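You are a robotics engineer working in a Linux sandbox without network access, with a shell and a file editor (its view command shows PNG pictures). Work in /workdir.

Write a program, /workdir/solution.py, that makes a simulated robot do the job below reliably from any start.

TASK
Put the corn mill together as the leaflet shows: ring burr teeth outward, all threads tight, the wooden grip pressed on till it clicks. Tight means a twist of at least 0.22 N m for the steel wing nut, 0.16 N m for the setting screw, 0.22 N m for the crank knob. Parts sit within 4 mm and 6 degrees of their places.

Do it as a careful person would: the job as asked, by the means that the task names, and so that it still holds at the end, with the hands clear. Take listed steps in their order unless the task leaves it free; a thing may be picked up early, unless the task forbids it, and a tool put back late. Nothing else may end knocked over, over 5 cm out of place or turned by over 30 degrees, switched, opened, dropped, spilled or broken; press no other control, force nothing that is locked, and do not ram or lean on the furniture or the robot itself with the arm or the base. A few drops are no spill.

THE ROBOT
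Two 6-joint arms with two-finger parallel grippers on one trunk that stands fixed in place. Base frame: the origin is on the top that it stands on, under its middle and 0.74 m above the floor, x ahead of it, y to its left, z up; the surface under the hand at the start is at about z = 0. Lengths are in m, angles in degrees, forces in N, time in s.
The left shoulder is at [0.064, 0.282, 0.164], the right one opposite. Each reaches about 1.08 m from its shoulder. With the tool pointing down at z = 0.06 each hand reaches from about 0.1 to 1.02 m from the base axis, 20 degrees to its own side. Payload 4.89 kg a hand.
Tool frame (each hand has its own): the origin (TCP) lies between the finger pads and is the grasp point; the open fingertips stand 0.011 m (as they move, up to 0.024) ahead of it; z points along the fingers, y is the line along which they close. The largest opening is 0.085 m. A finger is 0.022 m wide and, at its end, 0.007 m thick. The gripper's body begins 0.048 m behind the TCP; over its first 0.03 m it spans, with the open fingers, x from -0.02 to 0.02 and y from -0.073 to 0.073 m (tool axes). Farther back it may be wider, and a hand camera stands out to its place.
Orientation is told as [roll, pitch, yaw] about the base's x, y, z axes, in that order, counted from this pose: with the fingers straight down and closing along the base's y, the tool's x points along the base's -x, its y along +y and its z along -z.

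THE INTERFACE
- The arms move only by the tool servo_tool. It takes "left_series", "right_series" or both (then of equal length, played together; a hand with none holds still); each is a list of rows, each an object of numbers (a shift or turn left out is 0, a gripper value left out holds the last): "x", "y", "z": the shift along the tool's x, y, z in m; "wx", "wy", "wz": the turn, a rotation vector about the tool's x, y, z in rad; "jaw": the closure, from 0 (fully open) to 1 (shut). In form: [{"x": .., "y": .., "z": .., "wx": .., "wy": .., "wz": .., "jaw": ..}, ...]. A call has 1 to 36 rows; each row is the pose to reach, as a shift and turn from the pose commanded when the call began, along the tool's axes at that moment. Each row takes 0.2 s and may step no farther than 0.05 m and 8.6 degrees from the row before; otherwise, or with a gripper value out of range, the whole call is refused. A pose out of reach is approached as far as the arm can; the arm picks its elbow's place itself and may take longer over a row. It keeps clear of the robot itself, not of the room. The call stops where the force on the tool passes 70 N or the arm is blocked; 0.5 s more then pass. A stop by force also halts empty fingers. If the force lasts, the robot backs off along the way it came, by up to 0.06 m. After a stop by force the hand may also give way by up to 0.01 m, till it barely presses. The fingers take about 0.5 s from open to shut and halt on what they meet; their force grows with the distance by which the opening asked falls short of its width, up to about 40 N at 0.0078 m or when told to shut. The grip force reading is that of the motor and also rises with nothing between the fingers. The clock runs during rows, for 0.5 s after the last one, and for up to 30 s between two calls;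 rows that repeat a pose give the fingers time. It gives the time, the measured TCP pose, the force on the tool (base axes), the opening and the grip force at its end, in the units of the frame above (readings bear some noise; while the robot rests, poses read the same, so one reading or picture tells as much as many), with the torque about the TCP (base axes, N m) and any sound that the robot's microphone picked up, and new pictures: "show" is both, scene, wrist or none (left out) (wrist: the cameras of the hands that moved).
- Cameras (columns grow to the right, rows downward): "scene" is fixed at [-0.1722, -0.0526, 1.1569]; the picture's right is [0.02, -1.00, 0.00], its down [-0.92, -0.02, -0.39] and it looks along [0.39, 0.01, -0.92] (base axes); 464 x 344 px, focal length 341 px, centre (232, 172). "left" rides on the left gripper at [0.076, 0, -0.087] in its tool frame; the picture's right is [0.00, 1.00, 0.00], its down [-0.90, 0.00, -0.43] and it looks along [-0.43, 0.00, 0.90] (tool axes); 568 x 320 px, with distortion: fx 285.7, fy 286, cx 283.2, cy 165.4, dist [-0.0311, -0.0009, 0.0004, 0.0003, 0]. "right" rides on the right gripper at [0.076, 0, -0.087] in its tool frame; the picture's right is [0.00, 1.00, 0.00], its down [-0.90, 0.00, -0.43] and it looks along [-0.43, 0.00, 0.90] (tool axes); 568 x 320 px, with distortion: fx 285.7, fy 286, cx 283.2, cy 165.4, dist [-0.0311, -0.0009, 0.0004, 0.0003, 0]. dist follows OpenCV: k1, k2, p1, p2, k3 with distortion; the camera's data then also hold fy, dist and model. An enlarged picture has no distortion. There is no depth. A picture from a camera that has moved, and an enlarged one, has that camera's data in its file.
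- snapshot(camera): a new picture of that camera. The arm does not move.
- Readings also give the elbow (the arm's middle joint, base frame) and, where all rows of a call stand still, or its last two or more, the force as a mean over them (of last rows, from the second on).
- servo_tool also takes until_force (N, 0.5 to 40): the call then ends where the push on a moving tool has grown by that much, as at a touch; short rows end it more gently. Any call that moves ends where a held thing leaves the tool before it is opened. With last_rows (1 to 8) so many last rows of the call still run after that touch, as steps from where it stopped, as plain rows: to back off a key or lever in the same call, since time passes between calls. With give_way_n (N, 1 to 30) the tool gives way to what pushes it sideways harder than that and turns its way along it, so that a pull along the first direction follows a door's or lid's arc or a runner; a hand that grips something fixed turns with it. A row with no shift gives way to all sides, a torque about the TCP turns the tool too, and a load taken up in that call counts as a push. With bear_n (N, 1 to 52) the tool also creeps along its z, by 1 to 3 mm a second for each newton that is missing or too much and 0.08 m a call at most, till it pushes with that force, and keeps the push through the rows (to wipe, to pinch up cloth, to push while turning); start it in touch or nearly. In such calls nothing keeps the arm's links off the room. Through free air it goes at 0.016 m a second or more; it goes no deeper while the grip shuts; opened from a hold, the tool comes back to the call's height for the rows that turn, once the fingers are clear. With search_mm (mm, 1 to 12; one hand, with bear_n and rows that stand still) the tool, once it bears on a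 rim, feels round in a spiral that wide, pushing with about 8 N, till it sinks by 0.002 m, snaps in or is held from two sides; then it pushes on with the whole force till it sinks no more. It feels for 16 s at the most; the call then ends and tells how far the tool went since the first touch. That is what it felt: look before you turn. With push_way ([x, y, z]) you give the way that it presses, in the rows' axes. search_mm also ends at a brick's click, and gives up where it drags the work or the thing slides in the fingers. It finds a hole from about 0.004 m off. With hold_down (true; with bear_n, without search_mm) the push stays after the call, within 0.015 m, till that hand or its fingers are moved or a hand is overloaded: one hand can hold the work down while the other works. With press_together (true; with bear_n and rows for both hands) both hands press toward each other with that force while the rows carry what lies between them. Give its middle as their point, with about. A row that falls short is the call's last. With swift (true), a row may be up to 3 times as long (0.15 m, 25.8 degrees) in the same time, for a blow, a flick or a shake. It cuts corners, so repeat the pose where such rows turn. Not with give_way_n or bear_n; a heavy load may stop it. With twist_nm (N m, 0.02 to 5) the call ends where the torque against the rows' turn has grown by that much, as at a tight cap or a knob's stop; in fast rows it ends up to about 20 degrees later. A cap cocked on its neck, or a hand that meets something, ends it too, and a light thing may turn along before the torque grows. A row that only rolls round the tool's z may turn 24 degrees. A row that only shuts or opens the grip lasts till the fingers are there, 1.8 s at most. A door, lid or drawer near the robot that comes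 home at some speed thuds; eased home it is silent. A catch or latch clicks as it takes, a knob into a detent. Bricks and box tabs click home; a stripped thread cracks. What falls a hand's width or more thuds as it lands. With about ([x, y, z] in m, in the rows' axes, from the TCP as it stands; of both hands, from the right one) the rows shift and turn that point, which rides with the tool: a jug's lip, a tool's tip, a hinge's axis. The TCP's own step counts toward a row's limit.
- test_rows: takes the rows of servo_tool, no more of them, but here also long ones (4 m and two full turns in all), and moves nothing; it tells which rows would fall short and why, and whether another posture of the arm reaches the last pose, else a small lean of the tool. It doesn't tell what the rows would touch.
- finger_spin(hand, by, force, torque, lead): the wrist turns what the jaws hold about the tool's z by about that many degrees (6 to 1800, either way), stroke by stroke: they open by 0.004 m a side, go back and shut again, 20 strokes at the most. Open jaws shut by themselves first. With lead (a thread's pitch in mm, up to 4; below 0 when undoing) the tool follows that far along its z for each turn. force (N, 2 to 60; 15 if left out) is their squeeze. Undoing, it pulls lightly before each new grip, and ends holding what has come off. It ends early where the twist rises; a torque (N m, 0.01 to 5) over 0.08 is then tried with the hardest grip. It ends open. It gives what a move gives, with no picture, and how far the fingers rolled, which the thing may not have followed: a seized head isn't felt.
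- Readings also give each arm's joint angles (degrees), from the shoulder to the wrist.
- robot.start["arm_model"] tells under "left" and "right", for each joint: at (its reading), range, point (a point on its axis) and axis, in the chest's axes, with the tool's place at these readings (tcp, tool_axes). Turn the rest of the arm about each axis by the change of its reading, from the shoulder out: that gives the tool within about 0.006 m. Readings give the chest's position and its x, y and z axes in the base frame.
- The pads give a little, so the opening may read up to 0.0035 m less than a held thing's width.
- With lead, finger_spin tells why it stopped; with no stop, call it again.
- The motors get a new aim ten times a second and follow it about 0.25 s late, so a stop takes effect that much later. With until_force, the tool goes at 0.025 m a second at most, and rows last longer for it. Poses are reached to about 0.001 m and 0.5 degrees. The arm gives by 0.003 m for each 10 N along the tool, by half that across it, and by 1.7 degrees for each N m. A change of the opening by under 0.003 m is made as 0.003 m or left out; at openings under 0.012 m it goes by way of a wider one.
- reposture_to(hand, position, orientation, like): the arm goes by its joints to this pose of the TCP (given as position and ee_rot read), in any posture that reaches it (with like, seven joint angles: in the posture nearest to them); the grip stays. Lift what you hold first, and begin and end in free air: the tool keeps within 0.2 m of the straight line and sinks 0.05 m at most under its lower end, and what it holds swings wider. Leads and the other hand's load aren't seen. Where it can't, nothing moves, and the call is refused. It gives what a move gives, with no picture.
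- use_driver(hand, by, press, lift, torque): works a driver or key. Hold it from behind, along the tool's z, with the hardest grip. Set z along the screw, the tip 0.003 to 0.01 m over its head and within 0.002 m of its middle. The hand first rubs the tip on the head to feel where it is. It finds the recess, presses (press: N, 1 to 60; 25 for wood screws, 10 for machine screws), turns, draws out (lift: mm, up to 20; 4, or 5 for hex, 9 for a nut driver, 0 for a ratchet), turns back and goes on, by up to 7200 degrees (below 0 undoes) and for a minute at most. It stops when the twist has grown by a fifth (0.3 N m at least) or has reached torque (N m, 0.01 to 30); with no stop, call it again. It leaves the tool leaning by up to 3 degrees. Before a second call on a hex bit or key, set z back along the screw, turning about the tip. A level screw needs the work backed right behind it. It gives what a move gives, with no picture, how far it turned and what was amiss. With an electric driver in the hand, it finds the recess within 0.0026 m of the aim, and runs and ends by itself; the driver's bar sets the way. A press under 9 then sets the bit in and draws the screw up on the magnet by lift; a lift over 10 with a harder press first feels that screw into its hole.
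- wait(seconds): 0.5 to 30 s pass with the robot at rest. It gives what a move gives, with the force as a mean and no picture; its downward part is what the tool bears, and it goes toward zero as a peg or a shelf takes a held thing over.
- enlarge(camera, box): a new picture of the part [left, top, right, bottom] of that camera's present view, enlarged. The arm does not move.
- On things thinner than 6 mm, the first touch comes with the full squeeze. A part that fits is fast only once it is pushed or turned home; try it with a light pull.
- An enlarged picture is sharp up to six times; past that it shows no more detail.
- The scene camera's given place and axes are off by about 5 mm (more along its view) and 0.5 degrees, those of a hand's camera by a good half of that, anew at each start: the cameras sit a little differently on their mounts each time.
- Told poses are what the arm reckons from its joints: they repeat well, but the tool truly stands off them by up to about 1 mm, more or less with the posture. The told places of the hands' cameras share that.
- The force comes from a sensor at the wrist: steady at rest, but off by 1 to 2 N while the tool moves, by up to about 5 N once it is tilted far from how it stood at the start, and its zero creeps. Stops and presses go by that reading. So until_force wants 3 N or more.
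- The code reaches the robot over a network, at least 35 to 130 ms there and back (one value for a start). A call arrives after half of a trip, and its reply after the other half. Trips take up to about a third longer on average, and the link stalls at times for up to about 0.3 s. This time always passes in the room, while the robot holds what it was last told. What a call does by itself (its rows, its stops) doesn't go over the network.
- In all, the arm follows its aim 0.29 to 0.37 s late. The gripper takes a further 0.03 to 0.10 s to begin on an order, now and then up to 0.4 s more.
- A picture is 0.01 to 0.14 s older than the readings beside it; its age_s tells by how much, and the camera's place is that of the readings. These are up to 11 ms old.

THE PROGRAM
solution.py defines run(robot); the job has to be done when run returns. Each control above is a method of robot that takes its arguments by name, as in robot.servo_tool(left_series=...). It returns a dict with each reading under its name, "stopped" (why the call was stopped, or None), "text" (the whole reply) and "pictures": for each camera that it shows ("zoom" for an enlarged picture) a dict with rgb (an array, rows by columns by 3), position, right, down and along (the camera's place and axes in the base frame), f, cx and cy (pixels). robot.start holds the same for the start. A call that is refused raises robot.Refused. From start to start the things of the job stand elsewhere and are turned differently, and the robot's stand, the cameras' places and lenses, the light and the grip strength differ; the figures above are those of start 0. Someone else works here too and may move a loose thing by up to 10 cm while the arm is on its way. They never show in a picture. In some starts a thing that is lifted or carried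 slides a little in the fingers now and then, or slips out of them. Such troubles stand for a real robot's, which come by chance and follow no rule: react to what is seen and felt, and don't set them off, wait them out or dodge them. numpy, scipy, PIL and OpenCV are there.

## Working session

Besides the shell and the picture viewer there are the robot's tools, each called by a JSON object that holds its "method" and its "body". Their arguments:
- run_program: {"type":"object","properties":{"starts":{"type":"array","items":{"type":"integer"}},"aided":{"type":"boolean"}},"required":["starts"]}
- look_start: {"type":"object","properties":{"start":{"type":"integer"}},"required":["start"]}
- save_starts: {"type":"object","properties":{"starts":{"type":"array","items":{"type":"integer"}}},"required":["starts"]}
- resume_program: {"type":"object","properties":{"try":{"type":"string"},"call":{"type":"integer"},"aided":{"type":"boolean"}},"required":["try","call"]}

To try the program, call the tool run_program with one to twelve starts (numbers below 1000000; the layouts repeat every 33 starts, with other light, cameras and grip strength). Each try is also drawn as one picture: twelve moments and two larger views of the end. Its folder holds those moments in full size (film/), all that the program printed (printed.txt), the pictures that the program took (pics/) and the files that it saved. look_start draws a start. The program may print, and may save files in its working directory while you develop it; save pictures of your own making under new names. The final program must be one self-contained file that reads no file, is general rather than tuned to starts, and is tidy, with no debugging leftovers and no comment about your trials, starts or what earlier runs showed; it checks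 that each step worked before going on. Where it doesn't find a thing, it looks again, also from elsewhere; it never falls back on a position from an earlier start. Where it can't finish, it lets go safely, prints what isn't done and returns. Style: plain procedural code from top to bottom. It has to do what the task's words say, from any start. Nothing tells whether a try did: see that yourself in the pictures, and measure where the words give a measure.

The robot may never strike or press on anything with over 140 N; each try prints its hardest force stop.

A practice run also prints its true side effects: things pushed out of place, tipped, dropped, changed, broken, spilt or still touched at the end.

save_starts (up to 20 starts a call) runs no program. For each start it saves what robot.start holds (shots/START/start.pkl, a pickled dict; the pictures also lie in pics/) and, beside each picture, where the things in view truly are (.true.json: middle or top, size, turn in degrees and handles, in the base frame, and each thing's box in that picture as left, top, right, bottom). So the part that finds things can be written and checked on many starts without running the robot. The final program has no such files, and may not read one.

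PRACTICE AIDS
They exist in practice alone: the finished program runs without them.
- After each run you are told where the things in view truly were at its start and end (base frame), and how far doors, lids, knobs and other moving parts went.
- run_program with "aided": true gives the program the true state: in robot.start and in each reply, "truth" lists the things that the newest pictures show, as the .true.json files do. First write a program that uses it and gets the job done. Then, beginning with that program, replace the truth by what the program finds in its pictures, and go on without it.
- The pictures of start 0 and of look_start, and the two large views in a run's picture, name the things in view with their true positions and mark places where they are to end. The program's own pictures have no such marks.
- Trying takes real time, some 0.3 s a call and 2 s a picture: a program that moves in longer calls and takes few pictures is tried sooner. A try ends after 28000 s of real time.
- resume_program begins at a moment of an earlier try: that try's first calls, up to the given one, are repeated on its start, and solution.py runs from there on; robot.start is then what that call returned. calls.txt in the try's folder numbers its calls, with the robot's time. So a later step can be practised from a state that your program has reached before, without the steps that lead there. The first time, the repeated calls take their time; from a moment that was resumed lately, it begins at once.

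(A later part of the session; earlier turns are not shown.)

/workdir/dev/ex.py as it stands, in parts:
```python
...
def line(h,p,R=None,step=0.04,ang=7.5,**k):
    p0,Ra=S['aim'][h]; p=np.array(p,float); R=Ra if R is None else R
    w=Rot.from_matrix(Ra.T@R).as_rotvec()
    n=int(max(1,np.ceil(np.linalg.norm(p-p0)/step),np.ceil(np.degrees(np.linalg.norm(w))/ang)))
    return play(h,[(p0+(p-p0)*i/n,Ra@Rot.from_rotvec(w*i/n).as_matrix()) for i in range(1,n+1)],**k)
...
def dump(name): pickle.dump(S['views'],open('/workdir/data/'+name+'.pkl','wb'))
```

```bash
cd /workdir; d=$(ls -d runs/* | tail -1); grep -v '^hop' $d/printed.txt; cat > dev/show.py <<'E'
import cv2,numpy as np
def mont(ims,cols,out='/workdir/m0.png',sc=1.0,gain=1.0,labels=None):
    o=[]
    for k,i in enumerate(ims):
        i=np.ascontiguousarray(i[...,::-1]) if i.ndim==3 else cv2.cvtColor(i,cv2.COLOR_GRAY2BGR)
        if gain!=1: i=np.clip(255*(i/255.)**(1/gain),0,255).astype(np.uint8)
        if sc!=1: i=cv2.resize(i,None,fx=sc,fy=sc,interpolation=cv2.INTER_AREA if sc<1 else cv2.INTER_CUBIC)
        cv2.putText(i,str(labels[k] if labels is not None else k),(3,14),0,0.5,(0,255,255),1); o.append(i)
    H=max(i.shape[0] for i in o); W=max(i.shape[1] for i in o); rows=(len(o)+cols-1)//cols
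    g=np.zeros((rows*H,cols*W,3),np.uint8)
    for k,i in enumerate(o): g[k//cols*H:k//cols*H+i.shape[0],k%cols*W:k%cols*W+i.shape[1]]=i
    cv2.imwrite(out,g)
E
cd dev; python3 -c "
import pickle;from show import *
V=pickle.load(open('../data/geo0.pkl','rb'))
print([(i,v['tag']) for i,v in enumerate(V)])
idx=[i for i,v in enumerate(V) if v['tag']!='mill' and i not in (9,11,13,15,17)]
mont([V[i]['rgb'] for i in idx],4,sc=0.8,gain=1.3,labels=idx)"
```

```text
SHORT [ 0.0002 -0.0003  0.0251] ["right hand out of reach, approached as far as the arm can: row 4 (row 4: the arm would meet the robot's body; short by 0.025 m and 0.0 degrees)"]
STOP stopped in row 5 (left hand): the force on the tool passed its limit at 104 N (the readings are from after the stop); the commanded pose is now the measured one
STOP stopped in row 4 (left hand): the arm was blocked (hand on something outside); the commanded pose is now the measured one
[(0, 'mill'), (1, 'mill'), (2, 'mill'), (3, 'mill'), (4, 'mill'), (5, 'mill'), (6, 'mill'), (7, 'mill'), (8, 'mill'), (9, 'auger'), (10, 'auger'), (11, 'yoke'), (12, 'yoke'), (13, 'ring'), (14, 'ring'), (15, 'screw'), (16, 'screw'), (17, 'block'), (18, 'block'), (19, 'nut'), (20, 'nut'), (21, 'hub'), (22, 'hub'), (23, 'mill'), (24, 'mill'), (25, 'mill'), (26, 'mill'), (27, 'mill'), (28, 'mill'), (29, 'crank'), (30, 'crank'), (31, 'crank'), (32, 'hopper'), (33, 'hopper'), (34, 'grip'), (35, 'grip'), (36, 'grip'), (37, 'knob'), (38, 'knob')]
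```

View /workdir/m0.png

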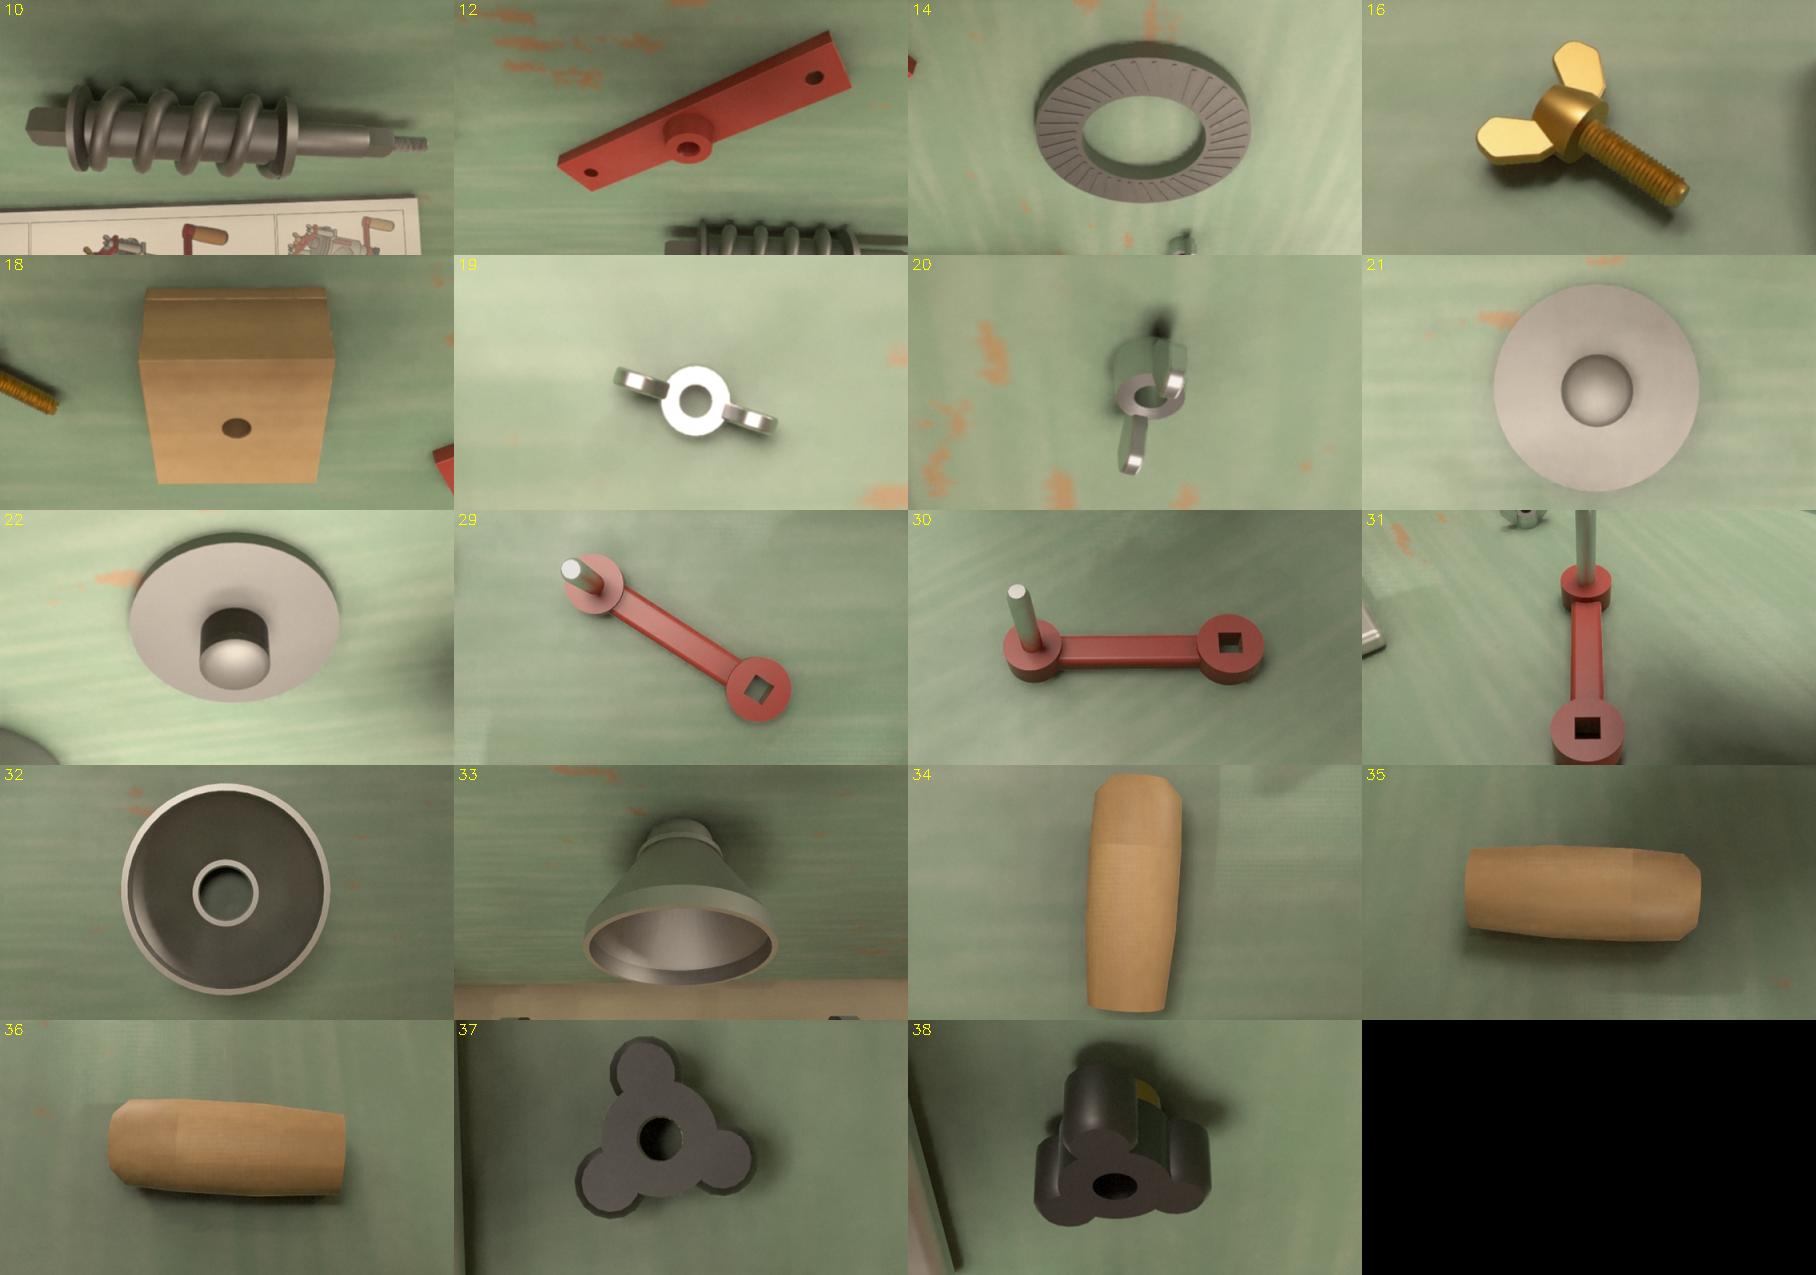

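```bash
cd /workdir/dev; cat > rect.py <<'E'
import numpy as np,cv2,pickle
def rect(v,o,ex,ey,xr,yr,res=0.00025,grid=0.01):
    xs=np.arange(xr[0],xr[1],res); ys=np.arange(yr[1],yr[0],-res)
    X,Y=np.meshgrid(xs,ys); P=np.array(o)+X[...,None]*np.array(ex)+Y[...,None]*np.array(ey)-v['position']
    z=P@v['along']; u=v['cx']+v['f']*(P@v['right'])/z-0.5; w=v['cy']+v['f']*(P@v['down'])/z-0.5
    im=cv2.remap(v['rgb'],u.astype('f4'),w.astype('f4'),cv2.INTER_CUBIC); ov=im.copy()
    for x in np.arange(np.ceil(xr[0]/grid)*grid,xr[1],grid):
        c=int(round((x-xr[0])/res)); cv2.line(ov,(c,0),(c,len(ys)),(0,0,255),1)
    for y in np.arange(np.ceil(yr[0]/grid)*grid,yr[1],grid):
        c=int(round((yr[1]-y)/res)); cv2.line(ov,(0,c),(len(xs),c),(0,0,255),1)
    im=cv2.addWeighted(im,0.75,ov,0.25,0)
    for x in np.arange(np.ceil(xr[0]/grid)*grid,xr[1],grid): cv2.putText(im,f'{x*1000:.0f}',(int((x-xr[0])/res)-8,len(ys)-3),0,0.35,(255,255,0),1)
    for y in np.arange(np.ceil(yr[0]/grid)*grid,yr[1],grid): cv2.putText(im,f'{y*1000:.0f}',(0,int((yr[1]-y)/res)+4),0,0.35,(255,255,0),1)
    return im
def tri(obs):
    A=np.zeros((3,3)); b=np.zeros(3)
    for v,(x,y) in obs:
        d=v['along']+v['right']*(x-v['cx'])/v['f']+v['down']*(y-v['cy'])/v['f']; d/=np.linalg.norm(d)
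        M=np.eye(3)-np.outer(d,d); A+=M; b+=M@v['position']
    return np.linalg.solve(A,b)
E
python3 -c "
import pickle;from show import *
V=pickle.load(open('../data/geo0.pkl','rb'))
idx=[0,4,7,8,26,28]
mont([V[i]['rgb'] for i in idx],2,gain=1.2,labels=idx)"
```

```text
(no output)
```

View /workdir/m0.png

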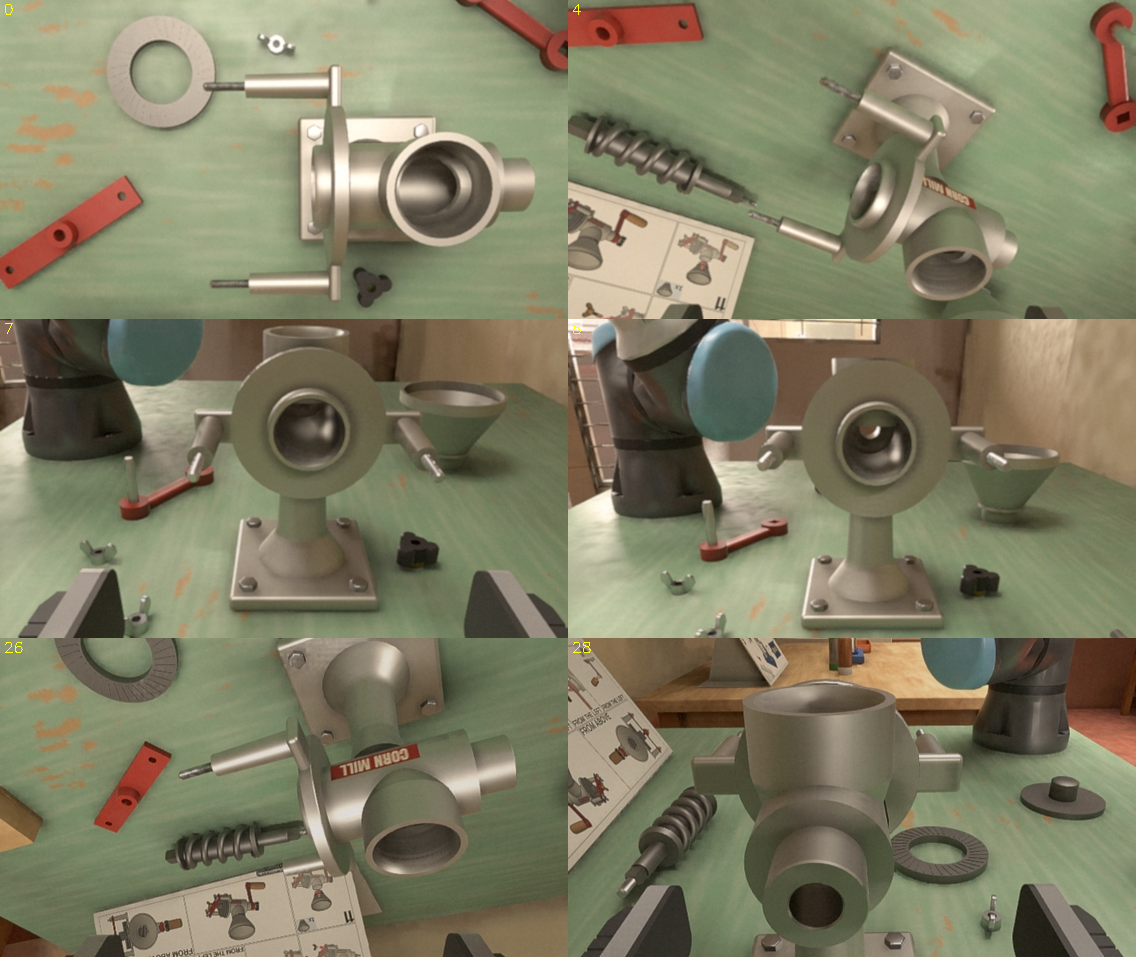

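```bash
cd /workdir/dev; python3 -c "
import pickle;from show import *;from rect import *
np.set_printoptions(precision=4,suppress=True)
V=pickle.load(open('../data/geo0.pkl','rb'))
a=tri([(V[0],(204,86)),(V[4],(822-568,80)),(V[7],(192,477-319)),(V[26],(180,776-638))])
b=tri([(V[0],(210,284)),(V[4],(749-568,213)),(V[7],(439,477-319)),(V[26],(257,872-638))])
print(a,b,np.linalg.norm(a-b))
print('throat',tri([(V[0],(442,189)),(V[4],(947-568,274)),(V[26],(417,848-638)),(V[28],(819-568,697-638))]))
print('plate',tri([(V[0],(300,118)),(V[7],(230,598-319)),(V[4],(888-568,50))]),tri([(V[0],(301,240)),(V[7],(379,598-319))]))
z=(a[2]+b[2])/2; ex=(b-a)*[1,1,0]; ex/=np.linalg.norm(ex); ez=np.cross(ex,[0,0,1]); o=(a+b)/2-ez*0.075; print(o,ez)
mont([rect(V[0],o,ez,ex,(-0.14,0.09),(-0.08,0.08),0.00025),rect(V[26],o,ez,[0,0,1],(-0.14,0.09),(-0.16,0.08),0.00035)],2)"
```

```text
[0.2868 0.009  0.1335] [0.4119 0.01   0.1327] 0.12514141170876555
throat [0.3475 0.142  0.1869]
plate [0.296  0.0731 0.0068] [0.4041 0.0742 0.0064]
[0.3487 0.0845 0.1331] [ 0.008 -1.     0.   ]
```

View /workdir/m0.png

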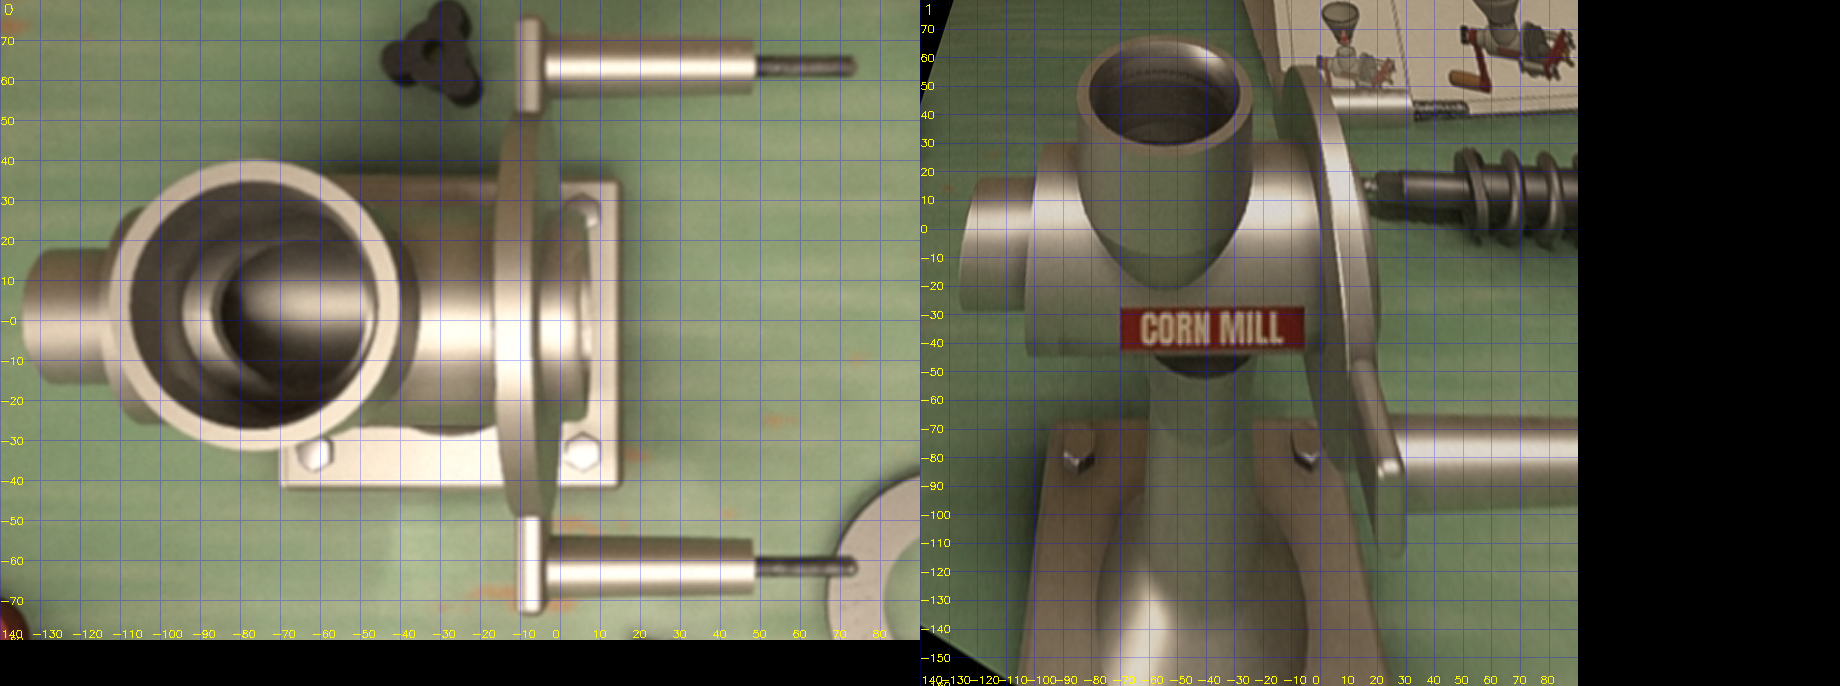

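```bash
cd /workdir/dev; cat > s0_head.py <<'E'
"""Puts the corn mill together: the right arm works at the burr end, the left at the crank end.

Poses are 4 x 4 matrices in the base frame (metres); shapes are given in millimetres.
Things are found by fitting the edges of their shapes to the hand cameras' pictures.
"""
import warnings

import cv2
import numpy as np
from scipy.spatial.transform import Rotation

MM = 0.001
X, Y, Z = np.eye(3)
HANDS = ("left", "right")


class Trouble(Exception):
    """A step did not work."""


# ---------------------------------------------------------------- poses

def shift(x=0.0, y=0.0, z=0.0):
    pose = np.eye(4)
    pose[:3, 3] = x, y, z
    return pose


def turn(axis, degrees):
    pose = np.eye(4)
    pose[:3, :3] = Rotation.from_rotvec(np.radians(degrees) * np.asarray(axis)).as_matrix()
    return pose


def frame(origin, z_axis, x_hint):
    z_axis = unit(z_axis)
    y_axis = unit(np.cross(z_axis, x_hint))
    pose = shift(*origin)
    pose[:3, :3] = np.column_stack([np.cross(y_axis, z_axis), y_axis, z_axis])
    return pose


def from_steps(six):
    pose = shift(*six[:3])
    pose[:3, :3] = Rotation.from_rotvec(six[3:]).as_matrix()
    return pose


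def to_steps(pose):
    return np.r_[pose[:3, 3], Rotation.from_matrix(pose[:3, :3]).as_rotvec()]


def inverse(pose):
    return np.linalg.inv(pose)


def apply(pose, points):
    return np.asarray(points) @ pose[:3, :3].T + pose[:3, 3]


def length(vectors):
    return np.linalg.norm(vectors, axis=-1)


def unit(vectors):
    vectors = np.asarray(vectors, float)
    return vectors / np.maximum(length(vectors), 1e-12)[..., None]


def gap(a, b):
    """Distance (m) and angle (degrees) between two poses."""
    steps = to_steps(inverse(a) @ b)
    return length(steps[:3]), np.degrees(length(steps[3:]))


def wrap(degrees, period=360):
    return (degrees + period / 2) % period - period / 2


def heading(vector):
    return np.degrees(np.arctan2(vector[1], vector[0]))


E
cat > s2_fit.py <<'E'
# ---------------------------------------------------------------- edges of shapes

def tube(z0, z1, r0, r1=None, bore=0.0, bore1=None, pose=np.eye(4), rims=(1, 1)):
    """A piece of a cone or cylinder about z; rims says at which ends an edge shows."""
    r1 = r0 if r1 is None else r1
    bore1 = bore if bore1 is None else bore1
    reach = max(r0, r1) * MM
    return {"z": np.array([z0, z1]) * MM, "r": np.array([r0, r1]) * MM,
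            "bore": np.array([bore, bore1]) * MM, "pose": pose, "rims": rims,
            "corners": reach * np.array([[1, 1], [-1, 1], [-1, -1], [1, -1]])}


def prism(corners, z0, z1, pose=np.eye(4), hollow=False):
    """A convex outline (anticlockwise) drawn along z; a hollow one has edges but hides nothing."""
    return {"z": np.array([z0, z1]) * MM, "corners": np.array(corners) * MM, "pose": pose,
            "hollow": hollow}


def box(x0, x1, y0, y1, z0, z1, pose=np.eye(4), hollow=False):
    return prism([(x1, y1), (x0, y1), (x0, y0), (x1, y0)], z0, z1, pose, hollow)


def line_points(a, b, spacing):
    count = int(length(b - a) / spacing + 0.5)
    share = (np.arange(count)[:, None] + 0.5) / max(count, 1)
    return np.hstack([a + share * (b - a), np.tile(unit(b - a), (count, 1))])


def circle_points(radius, z, spacing):
    angle = np.linspace(0, 2 * np.pi, max(10, int(2 * np.pi * radius / spacing)), endpoint=False)
    cos, sin = np.cos(angle), np.sin(angle)
    return np.column_stack([radius * cos, radius * sin, z + 0 * cos, -sin, cos, 0 * cos])


def edge_points(shape, eye, spacing):
    """Points and tangents of a shape's edges and outlines as seen from eye, in its own frame."""
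    found = []
    for solid in shape:
        z, pieces = solid["z"], [np.zeros((0, 6))]
        if "r" in solid:
            for end in np.flatnonzero(solid["rims"]):
                pieces += [circle_points(r, z[end], spacing)
                           for r in (solid["r"][end], solid["bore"][end]) if r > 0]
            seen_from, r = apply(inverse(solid["pose"]), eye), solid["r"]
            at_eye = r[0] + (r[1] - r[0]) * (seen_from[2] - z[0]) / (z[1] - z[0])
            cosine = at_eye / max(length(seen_from[:2]), 1e-9)
            for side in (-1, 1) if abs(cosine) < 1 else ():
                angle = np.radians(heading(seen_from)) + side * np.arccos(cosine)
                ends = np.column_stack([r * np.cos(angle), r * np.sin(angle), z])
                pieces.append(line_points(ends[0], ends[1], spacing))
        else:
            for a, b in zip(solid["corners"], np.roll(solid["corners"], 1, axis=0)):
                pieces += [line_points(np.r_[a, end], np.r_[b, end], spacing) for end in set(z)]
                pieces.append(line_points(np.r_[a, z[0]], np.r_[a, z[1]], spacing))
        pieces = np.vstack(pieces)
        found.append(np.hstack([apply(solid["pose"], pieces[:, :3]),
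                                pieces[:, 3:] @ solid["pose"][:3, :3].T]))
    found = np.vstack(found)
    return found[:, :3], found[:, 3:]


def hidden(points, eye, things):
    """Which points are hidden from eye by things, a list of (shape, pose)."""
    slack = 0.15 * MM
    result = np.zeros(len(points), bool)
    for shape, pose in things:
        for solid in shape:
            if solid.get("hollow"):
                continue
            to_solid = inverse(pose @ solid["pose"])
            start = apply(to_solid, points)
            way = apply(to_solid, eye) - start
            corners, z = solid["corners"], solid["z"]
            side = unit(np.roll(corners, -1, axis=0) - corners)
            normals = np.vstack([np.column_stack([side[:, 1], -side[:, 0], 0 * side[:, 0]]), -Z, Z])
            limits = np.r_[(normals[:-2, :2] * corners).sum(1), -z[0], z[1]] - slack
            rate = way @ normals.T + 1e-12
            share = (limits - start @ normals.T) / rate
            enter = np.where(rate < 0, share, 0).max(1).clip(0)
            leave = np.where(rate > 0, share, 1).min(1).clip(max=1)
            hit = np.flatnonzero(enter < leave)
            if "r" in solid and len(hit):
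                share = np.linspace(enter[hit], leave[hit], 12)
                probe = start[hit] + share[..., None] * way[hit]
                radius = length(probe[..., :2])
                inside = radius < np.interp(probe[..., 2], z, solid["r"]) - slack
                walled = radius > np.interp(probe[..., 2], z, solid["bore"]) + slack
                hit = hit[inside.any(0) & walled.any(0)]
            result[hit] = True
    return result


# ---------------------------------------------------------------- fitting shapes to pictures

def camera_pose(view):
    return view["told"] @ view["mount"]["error"]


def project(view, points, camera=None):
    local = apply(inverse(camera_pose(view) if camera is None else camera), points)
    return view["f"] * local[..., :2] / np.maximum(local[..., 2:], 1e-3) + view["centre"]


def pixel_size(view, point):
    return max(apply(inverse(camera_pose(view)), point)[2], 0.05) / view["f"]


def in_picture(view, pixels, margin=3):
    size = np.array(view["rgb"].shape[1::-1])
    return ((pixels > margin) & (pixels < size - 1 - margin)).all(-1)


def sample(image, pixels):
    pixels = pixels.astype(np.float32)
    return cv2.remap(image, pixels[..., 0], pixels[..., 1], cv2.INTER_LINEAR)


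def contrast_map(view, blur):
    """Per pixel, the products gx gx, gx gy and gy gy of the brightness and colour gradients."""
    if blur not in view["maps"]:
        red, green, blue = np.log(view["rgb"].astype(np.float32) + 25).transpose(2, 0, 1)
        layers = np.dstack([(red + green + blue) / 3, 2 * (red - green), 0.7 * (green - blue)])
        layers = cv2.GaussianBlur(layers, (0, 0), blur) * (np.hypot(blur, 1) / 8)
        gx, gy = cv2.Sobel(layers, -1, 1, 0), cv2.Sobel(layers, -1, 0, 1)
        view["maps"][blur] = np.dstack([(gx * gx).sum(2), (gx * gy).sum(2),
                                        (gy * gy).sum(2)]).astype(np.float32)
    return view["maps"][blur]


def edge_strength(view, pixels, normals, blur):
    """Contrast across an edge with these normals, less the contrast along it."""
    xx, xy, yy = np.moveaxis(sample(contrast_map(view, blur), pixels), -1, 0)
    nx, ny = normals[..., 0], normals[..., 1]
    across = xx * nx * nx + 2 * xy * nx * ny + yy * ny * ny
    return np.sqrt((across - 3 * (xx + yy - across)).clip(0))


def visible_edges(view, shape, pose, others=(), step=4.0):
    """The shape's edge points that the view can see, with their pixels and normals there."""
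    eye = camera_pose(view)[:3, 3]
    spacing = step * pixel_size(view, pose[:3, 3])
    points, tangents = edge_points(shape, apply(inverse(pose), eye), spacing)
    world = apply(pose, points)
    pixels = project(view, world)
    keep = np.flatnonzero(in_picture(view, pixels))
    keep = keep[~hidden(world[keep], eye, [(shape, pose), *view["fingers"], *others])]
    along = unit(project(view, apply(pose, points[keep] + 1e-4 * tangents[keep])) - pixels[keep])
    return points[keep], pixels[keep], along[:, ::-1] * [1, -1]


def edge_candidates(view, pixels, normals, reach):
    """Offsets (pixels) and weights of the picture's edges along each normal."""
    steps = np.arange(-int(reach) - 2, int(reach) + 2.1, 0.5)
    strength = edge_strength(view, pixels[:, None] + steps[:, None] * normals[:, None],
                             normals[:, None], 0.9)
    before, middle, after = strength[:, :-2], strength[:, 1:-1], strength[:, 2:]
    peak = (middle > before) & (middle >= after) & (middle > 0.012)
    offsets = steps[1:-1] + 0.25 * (after - before) / np.maximum(2 * middle - before - after, 1e-9)
    return offsets * peak, peak * middle ** 2 / (middle ** 2 + 0.05 ** 2)


def small_motions(pose):
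    return [pose @ from_steps(1e-5 * step) for step in np.eye(6)]


def fit(views, shape, pose, play, others=(), reach=3.0, mounts=()):
    """Moves pose till the shape's edges lie on those in the views.

    play is how far the pose may be off: mm along and degrees about its own x, y and z.
    reach (mm) is how far edges are looked for. The errors of the cameras' mounts that are
    listed are fitted too. Gives the pose and the share of the edges that were found.
    """
    play = np.r_[play, [3, 3, 3, 0.4, 0.4, 0.4] * len(mounts)]
    stiffness = (np.maximum(play, 1e-4) * np.resize([MM] * 3 + [np.pi / 180] * 3, len(play))) ** -2
    moved = np.zeros(len(play))
    for width in reach * MM * np.array([1, 0.6, 0.35, 0.2, 0.1, 0]):
        terms = []
        for view in views:
            points, pixels, normals = visible_edges(view, shape, pose, others)
            if len(points) < 3:
                continue
            spread = max(width / pixel_size(view, pose[:3, 3]), 1.0)
            slopes = [project(view, apply(near, points)) for near in small_motions(pose)]
            for mount in mounts:
                slopes += [project(view, apply(pose, points), near) if mount is view["mount"]
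                           else pixels for near in small_motions(camera_pose(view))]
            slopes = ((np.array(slopes) - pixels) * normals).sum(2).T / 1e-5
            terms.append((slopes, spread, *edge_candidates(view, pixels, normals, 2 * spread)))
        if not terms:
            return pose, 0.0
        step = np.zeros(len(play))
        for _ in range(8):
            matrix, pull, found = np.diag(stiffness), -stiffness * moved, []
            for slopes, spread, offsets, weights in terms:
                weights = weights * np.exp(-0.5 * ((offsets - (slopes @ step)[:, None]) / spread) ** 2)
                total = weights.sum(1)
                target = (weights * offsets).sum(1) / (total + 1e-9)
                trust = total / (total + 0.15) / (2 * spread) ** 2
                matrix += slopes.T @ (slopes * trust[:, None])
                pull += slopes.T @ (trust * target)
                found.append(total / (total + 0.15) * 1.15)
            step = np.linalg.solve(matrix, pull)
        moved += step
        pose = pose @ from_steps(step[:6])
        for mount, change in zip(mounts, step[6:].reshape(-1, 6)):
            mount["error"] = mount["error"] @ from_steps(change)
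    return pose, float(np.concatenate(found).clip(max=1).mean())


E
cat > lib.py <<'E'
"""dev: loads the source pieces into one namespace"""
import glob,os,pickle
for _f in sorted(glob.glob('/workdir/dev/s[0-9]*_*.py')): exec(compile(open(_f).read(),_f,'exec'),globals())
from show import mont
np.set_printoptions(precision=4,suppress=True,linewidth=200)
def old_views(name):
    M={h:{'error':np.eye(4)} for h in HANDS}; out=[]
    for v in pickle.load(open(f'/workdir/data/{name}.pkl','rb')):
        T=frame(v['position'],v['along'],v['right']); tool=shift(*v['tool'][0]); tool[:3,:3]=v['tool'][1]
        out.append(dict(rgb=v['rgb'],told=T,f=v['f'],centre=np.array([v['cx'],v['cy']])-0.5,mount=M[v['hand']],maps={},fingers=[],tag=v['tag'],hand=v['hand'],tool=tool,truth=v['truth']))
    return out,M
def overlay(view,things,others=(),sc=1,gain=1.3):
    im=np.clip(255*(view['rgb']/255.)**(1/gain),0,255).astype(np.uint8)
    im=cv2.resize(im,None,fx=sc,fy=sc,interpolation=cv2.INTER_CUBIC)
    for k,(shape,pose) in enumerate(things):
        _,px,_=visible_edges(view,shape,pose,list(others)+[t for j,t in enumerate(things) if j!=k])
        for u in (px+0.5)*sc-0.5:
            x,y=int(round(u[0])),int(round(u[1])); im[y:y+1+(sc>1),x:x+1+(sc>1)]=(0,0,255) if k%2==0 else (255,0,255)
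    return im
def geofit(views,make,g,pose,play,mounts=(),fixed=(),others=(),widths=(2,1.5,1,0.7,0.5,0.4,0.3,0.3),prior=2.0):
    g=dict(g); names=[n for n in g if n not in fixed]
    play=np.r_[play,[3,3,3,.4,.4,.4]*len(mounts)]
    stiff=np.r_[(np.maximum(play,1e-4)*np.resize([MM]*3+[np.pi/180]*3,len(play)))**-2,np.ones(len(names))/prior**2]
    for width in widths:
        terms=[]
        for v in views:
            eye=camera_pose(v)[:3,3]; ps=pixel_size(v,pose[:3,3]); sp=2.5*ps; le=apply(inverse(pose),eye); shape=make(**g)
            P,D=edge_points(shape,le,sp); W=apply(pose,P); px=project(v,W)
            keep=in_picture(v,px)&~hidden(W,eye,[(shape,pose),*others,*v['fingers']])
            if keep.sum()<3: continue
            al=unit(project(v,apply(pose,P+1e-4*D))-px); nr=(al[:,::-1]*[1,-1])[keep]; px=px[keep]
            sl=[project(v,apply(n,P[keep])) for n in small_motions(pose)]
            for m in mounts: sl+=[project(v,W[keep],n) if m is v['mount'] else px for n in small_motions(camera_pose(v))]
            for n in names:
                for e in (1e-5,-1e-5):
                    P2,_=edge_points(make(**{**g,n:g[n]+e}),le,sp)
                    if len(P2)==len(P) and np.abs(P2-P).max()<1e-6: break
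                else: P2=P
                sl.append(px+(project(v,apply(pose,P2[keep]))-px)*np.sign(e))
            J=((np.array(sl)-px)*nr).sum(2).T/1e-5; spread=max(width*MM/ps,0.8)
            terms.append((J,spread,*edge_candidates(v,px,nr,2*spread)))
        step=np.zeros(len(stiff))
        for _ in range(8):
            A=np.diag(stiff); b=0*stiff; res=[]
            for J,spread,off,w in terms:
                w=w*np.exp(-0.5*((off-(J@step)[:,None])/spread)**2); tot=w.sum(1); tg=(w*off).sum(1)/(tot+1e-9); tr=tot/(tot+.15)/(2*spread)**2
                A+=J.T@(J*tr[:,None]); b+=J.T@(tr*tg); res.append(round(float((tot/(tot+.15)*1.15).mean()),2))
            step=np.linalg.solve(A,b)
        pose=pose@from_steps(step[:6])
        for i,m in enumerate(mounts): m['error']=m['error']@from_steps(step[6+6*i:12+6*i])
        for n,d in zip(names,step[len(play):]): g[n]+=d
    print({n:round(float(x),2) for n,x in g.items()}); print('found',res,'at',pose[:3,3],'x',pose[:3,0],'z',pose[:3,2])
    for m in mounts: s=to_steps(m['error']); print('mount',np.round(s[:3]*1000,2),np.round(np.degrees(s[3:]),3))
    return g,pose
E
cat > g_mill.py <<'E'
from lib import *
V,M=old_views('geo0'); mv=[v for v in V if v['tag']=='mill']
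def make(sl,sr,br,ft,fr,bl,bR,el,er,eh,tz,tr,ti,th,sy,pl,p0,p1,stl,str_,ew,ehh,H,pw,pz0,pz1,ph):
    up=turn(Y,90)
    s=[tube(0,sl,sr,bore=br),tube(-ft,0,fr),tube(-bl,-ft,bR,rims=(1,0)),tube(-el,-bl,er,bore=eh,rims=(1,0)),tube(0,th,tr,bore=ti,pose=shift(z=-tz*MM)@up,rims=(0,1)),
       box(-ehh,ehh,-ew,ew,-ft+0.3,-0.3),box(-H,-H+ph,-pw,pw,pz0,pz1),tube(-H+30,-28,16,pose=shift(z=-45*MM)@up,rims=(0,0))]
    for y in (-sy,sy): s+=[tube(0,pl,p0,p1,pose=shift(y=y*MM)),tube(pl,stl,str_,pose=shift(y=y*MM),rims=(0,1))]
    return s
g=dict(sl=10,sr=26,br=21.5,ft=7,fr=50,bl=100,bR=30,el=124,er=17,eh=8.7,tz=54,tr=30,ti=25.5,th=54,sy=62,pl=52,p0=8,p1=6.7,stl=78,str_=2.9,ew=73,ehh=10,H=135,pw=55,pz0=-105,pz1=15,ph=8)
T=frame([0.3487,0.0885,0.134],[0.008,-1,0],Z)
T,q=fit(mv,make(**g),T,[5,5,5,3,0,0],reach=4,mounts=list(M.values())); print(q)
g,T=geofit(mv,make,g,T,[5,5,5,3,0,0],list(M.values()))
g,T=geofit(mv,make,g,T,[5,5,5,3,0,0],list(M.values()),widths=(.7,.5,.4,.3,.3))
pickle.dump((M,T),open('../data/cal0.pkl','wb'))
mont([overlay(V[i],[(make(**g),T)],sc=1.5) for i in (3,4,7,28)],2)
E
time python3 g_mill.py
```

```text
0.6683545760629095
{'sl': 9.33, 'sr': 25.3, 'br': 22.34, 'ft': 7.0, 'fr': 49.81, 'bl': 99.68, 'bR': 26.99, 'el': 122.58, 'er': 16.67, 'eh': 9.0, 'tz': 56.59, 'tr': 29.98, 'ti': 25.69, 'th': 52.14, 'sy': 61.99, 'pl': 50.4, 'p0': 7.86, 'p1': 6.89, 'stl': 76.02, 'str_': 2.68, 'ew': 71.99, 'ehh': 9.92, 'H': 133.04, 'pw': 53.66, 'pz0': -104.29, 'pz1': 12.96, 'ph': 8.04}
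found [0.78, 0.73, 0.76, 0.84, 0.71, 0.77, 0.73, 0.78, 0.73, 0.81, 0.77, 0.78, 0.72, 0.82, 0.75] at [0.3476 0.0841 0.1348] x [-0. -0.  1.] z [ 0.015  -0.9999 -0.    ]
mount [1.99 0.86 0.14] [-0.292  0.098  0.117]
mount [-3.4  -1.75  0.85] [ 0.04   0.143 -0.382]
{'sl': 9.33, 'sr': 25.3, 'br': 22.34, 'ft': 7.0, 'fr': 49.81, 'bl': 99.68, 'bR': 26.99, 'el': 122.58, 'er': 16.67, 'eh': 9.0, 'tz': 56.59, 'tr': 29.98, 'ti': 25.69, 'th': 52.14, 'sy': 61.99, 'pl': 50.41, 'p0': 7.86, 'p1': 6.89, 'stl': 76.02, 'str_': 2.69, 'ew': 71.99, 'ehh': 9.92, 'H': 133.04, 'pw': 53.66, 'pz0': -104.29, 'pz1': 12.96, 'ph': 8.04}
found [0.78, 0.73, 0.76, 0.84, 0.71, 0.77, 0.73, 0.78, 0.73, 0.81, 0.77, 0.78, 0.72, 0.82, 0.75] at [0.3476 0.0841 0.1348] x [-0. -0.  1.] z [ 0.015  -0.9999 -0.    ]
mount [1.99 0.86 0.13] [-0.291  0.098  0.117]
mount [-3.4  -1.75  0.85] [ 0.04   0.143 -0.382]
real	0m22.823s
user	0m24.253s
sys	0m0.259s
```

View /workdir/m0.png

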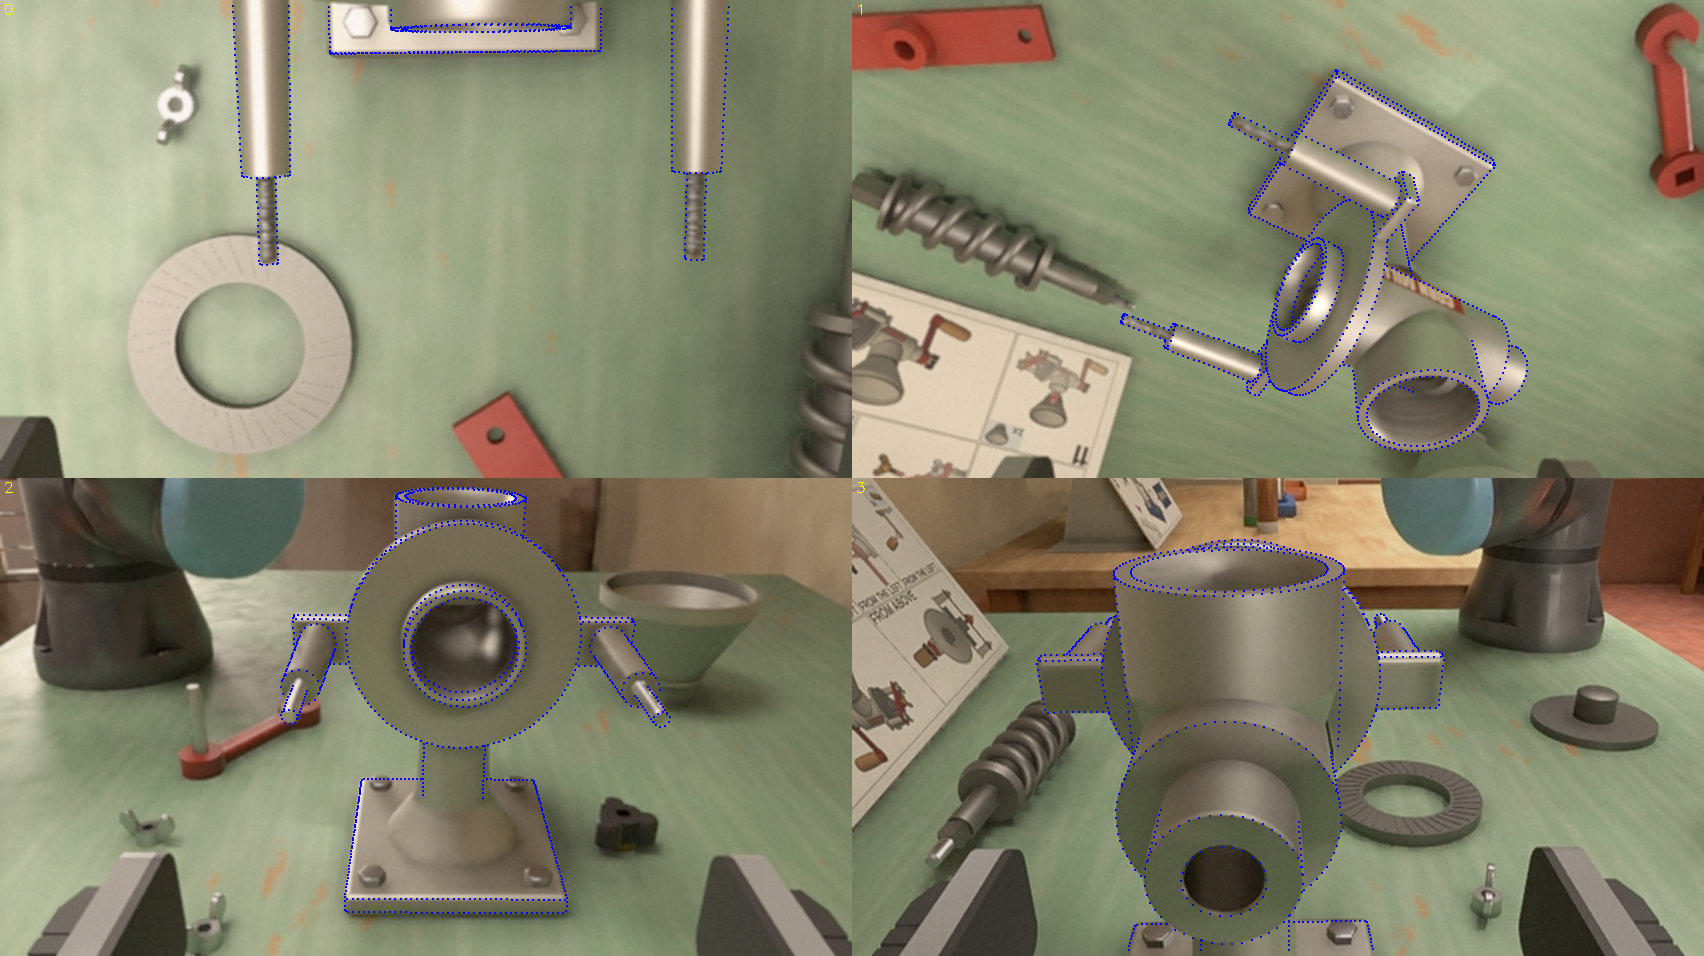

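```bash
cd /workdir/dev; cat > g_rect.py <<'E'
from lib import *
from rect import rect
V,M=old_views('geo0'); M0,T=pickle.load(open('../data/cal0.pkl','rb'))
for h in M: M[h]['error']=M0[h]['error']
def rv(i):
    v=V[i]; C=camera_pose(v); return dict(rgb=v['rgb'],position=C[:3,3],right=C[:3,0],down=C[:3,1],along=C[:3,2],f=v['f'],cx=v['centre'][0]+.5,cy=v['centre'][1]+.5)
def top(i,c,yaw,xr,yr,res,grid): 
    R=turn(Z,yaw); return rect(rv(i),c,R[:3,0],R[:3,1],(-xr,xr),(-yr,yr),res,grid)
a=top(9,[0.503,-0.059,0.0205],-93,0.1,0.025,0.00013,0.005)
b=top(15,[0.376,-0.384,0.007],-128,0.03,0.025,0.0001,0.005)
c=top(34,[0.305,0.485,0.0145],82,0.045,0.025,0.0001,0.005)
mont([a,np.hstack([b,c])],1,gain=1.2)
E
python3 g_rect.py
```

```text
(no output)
```

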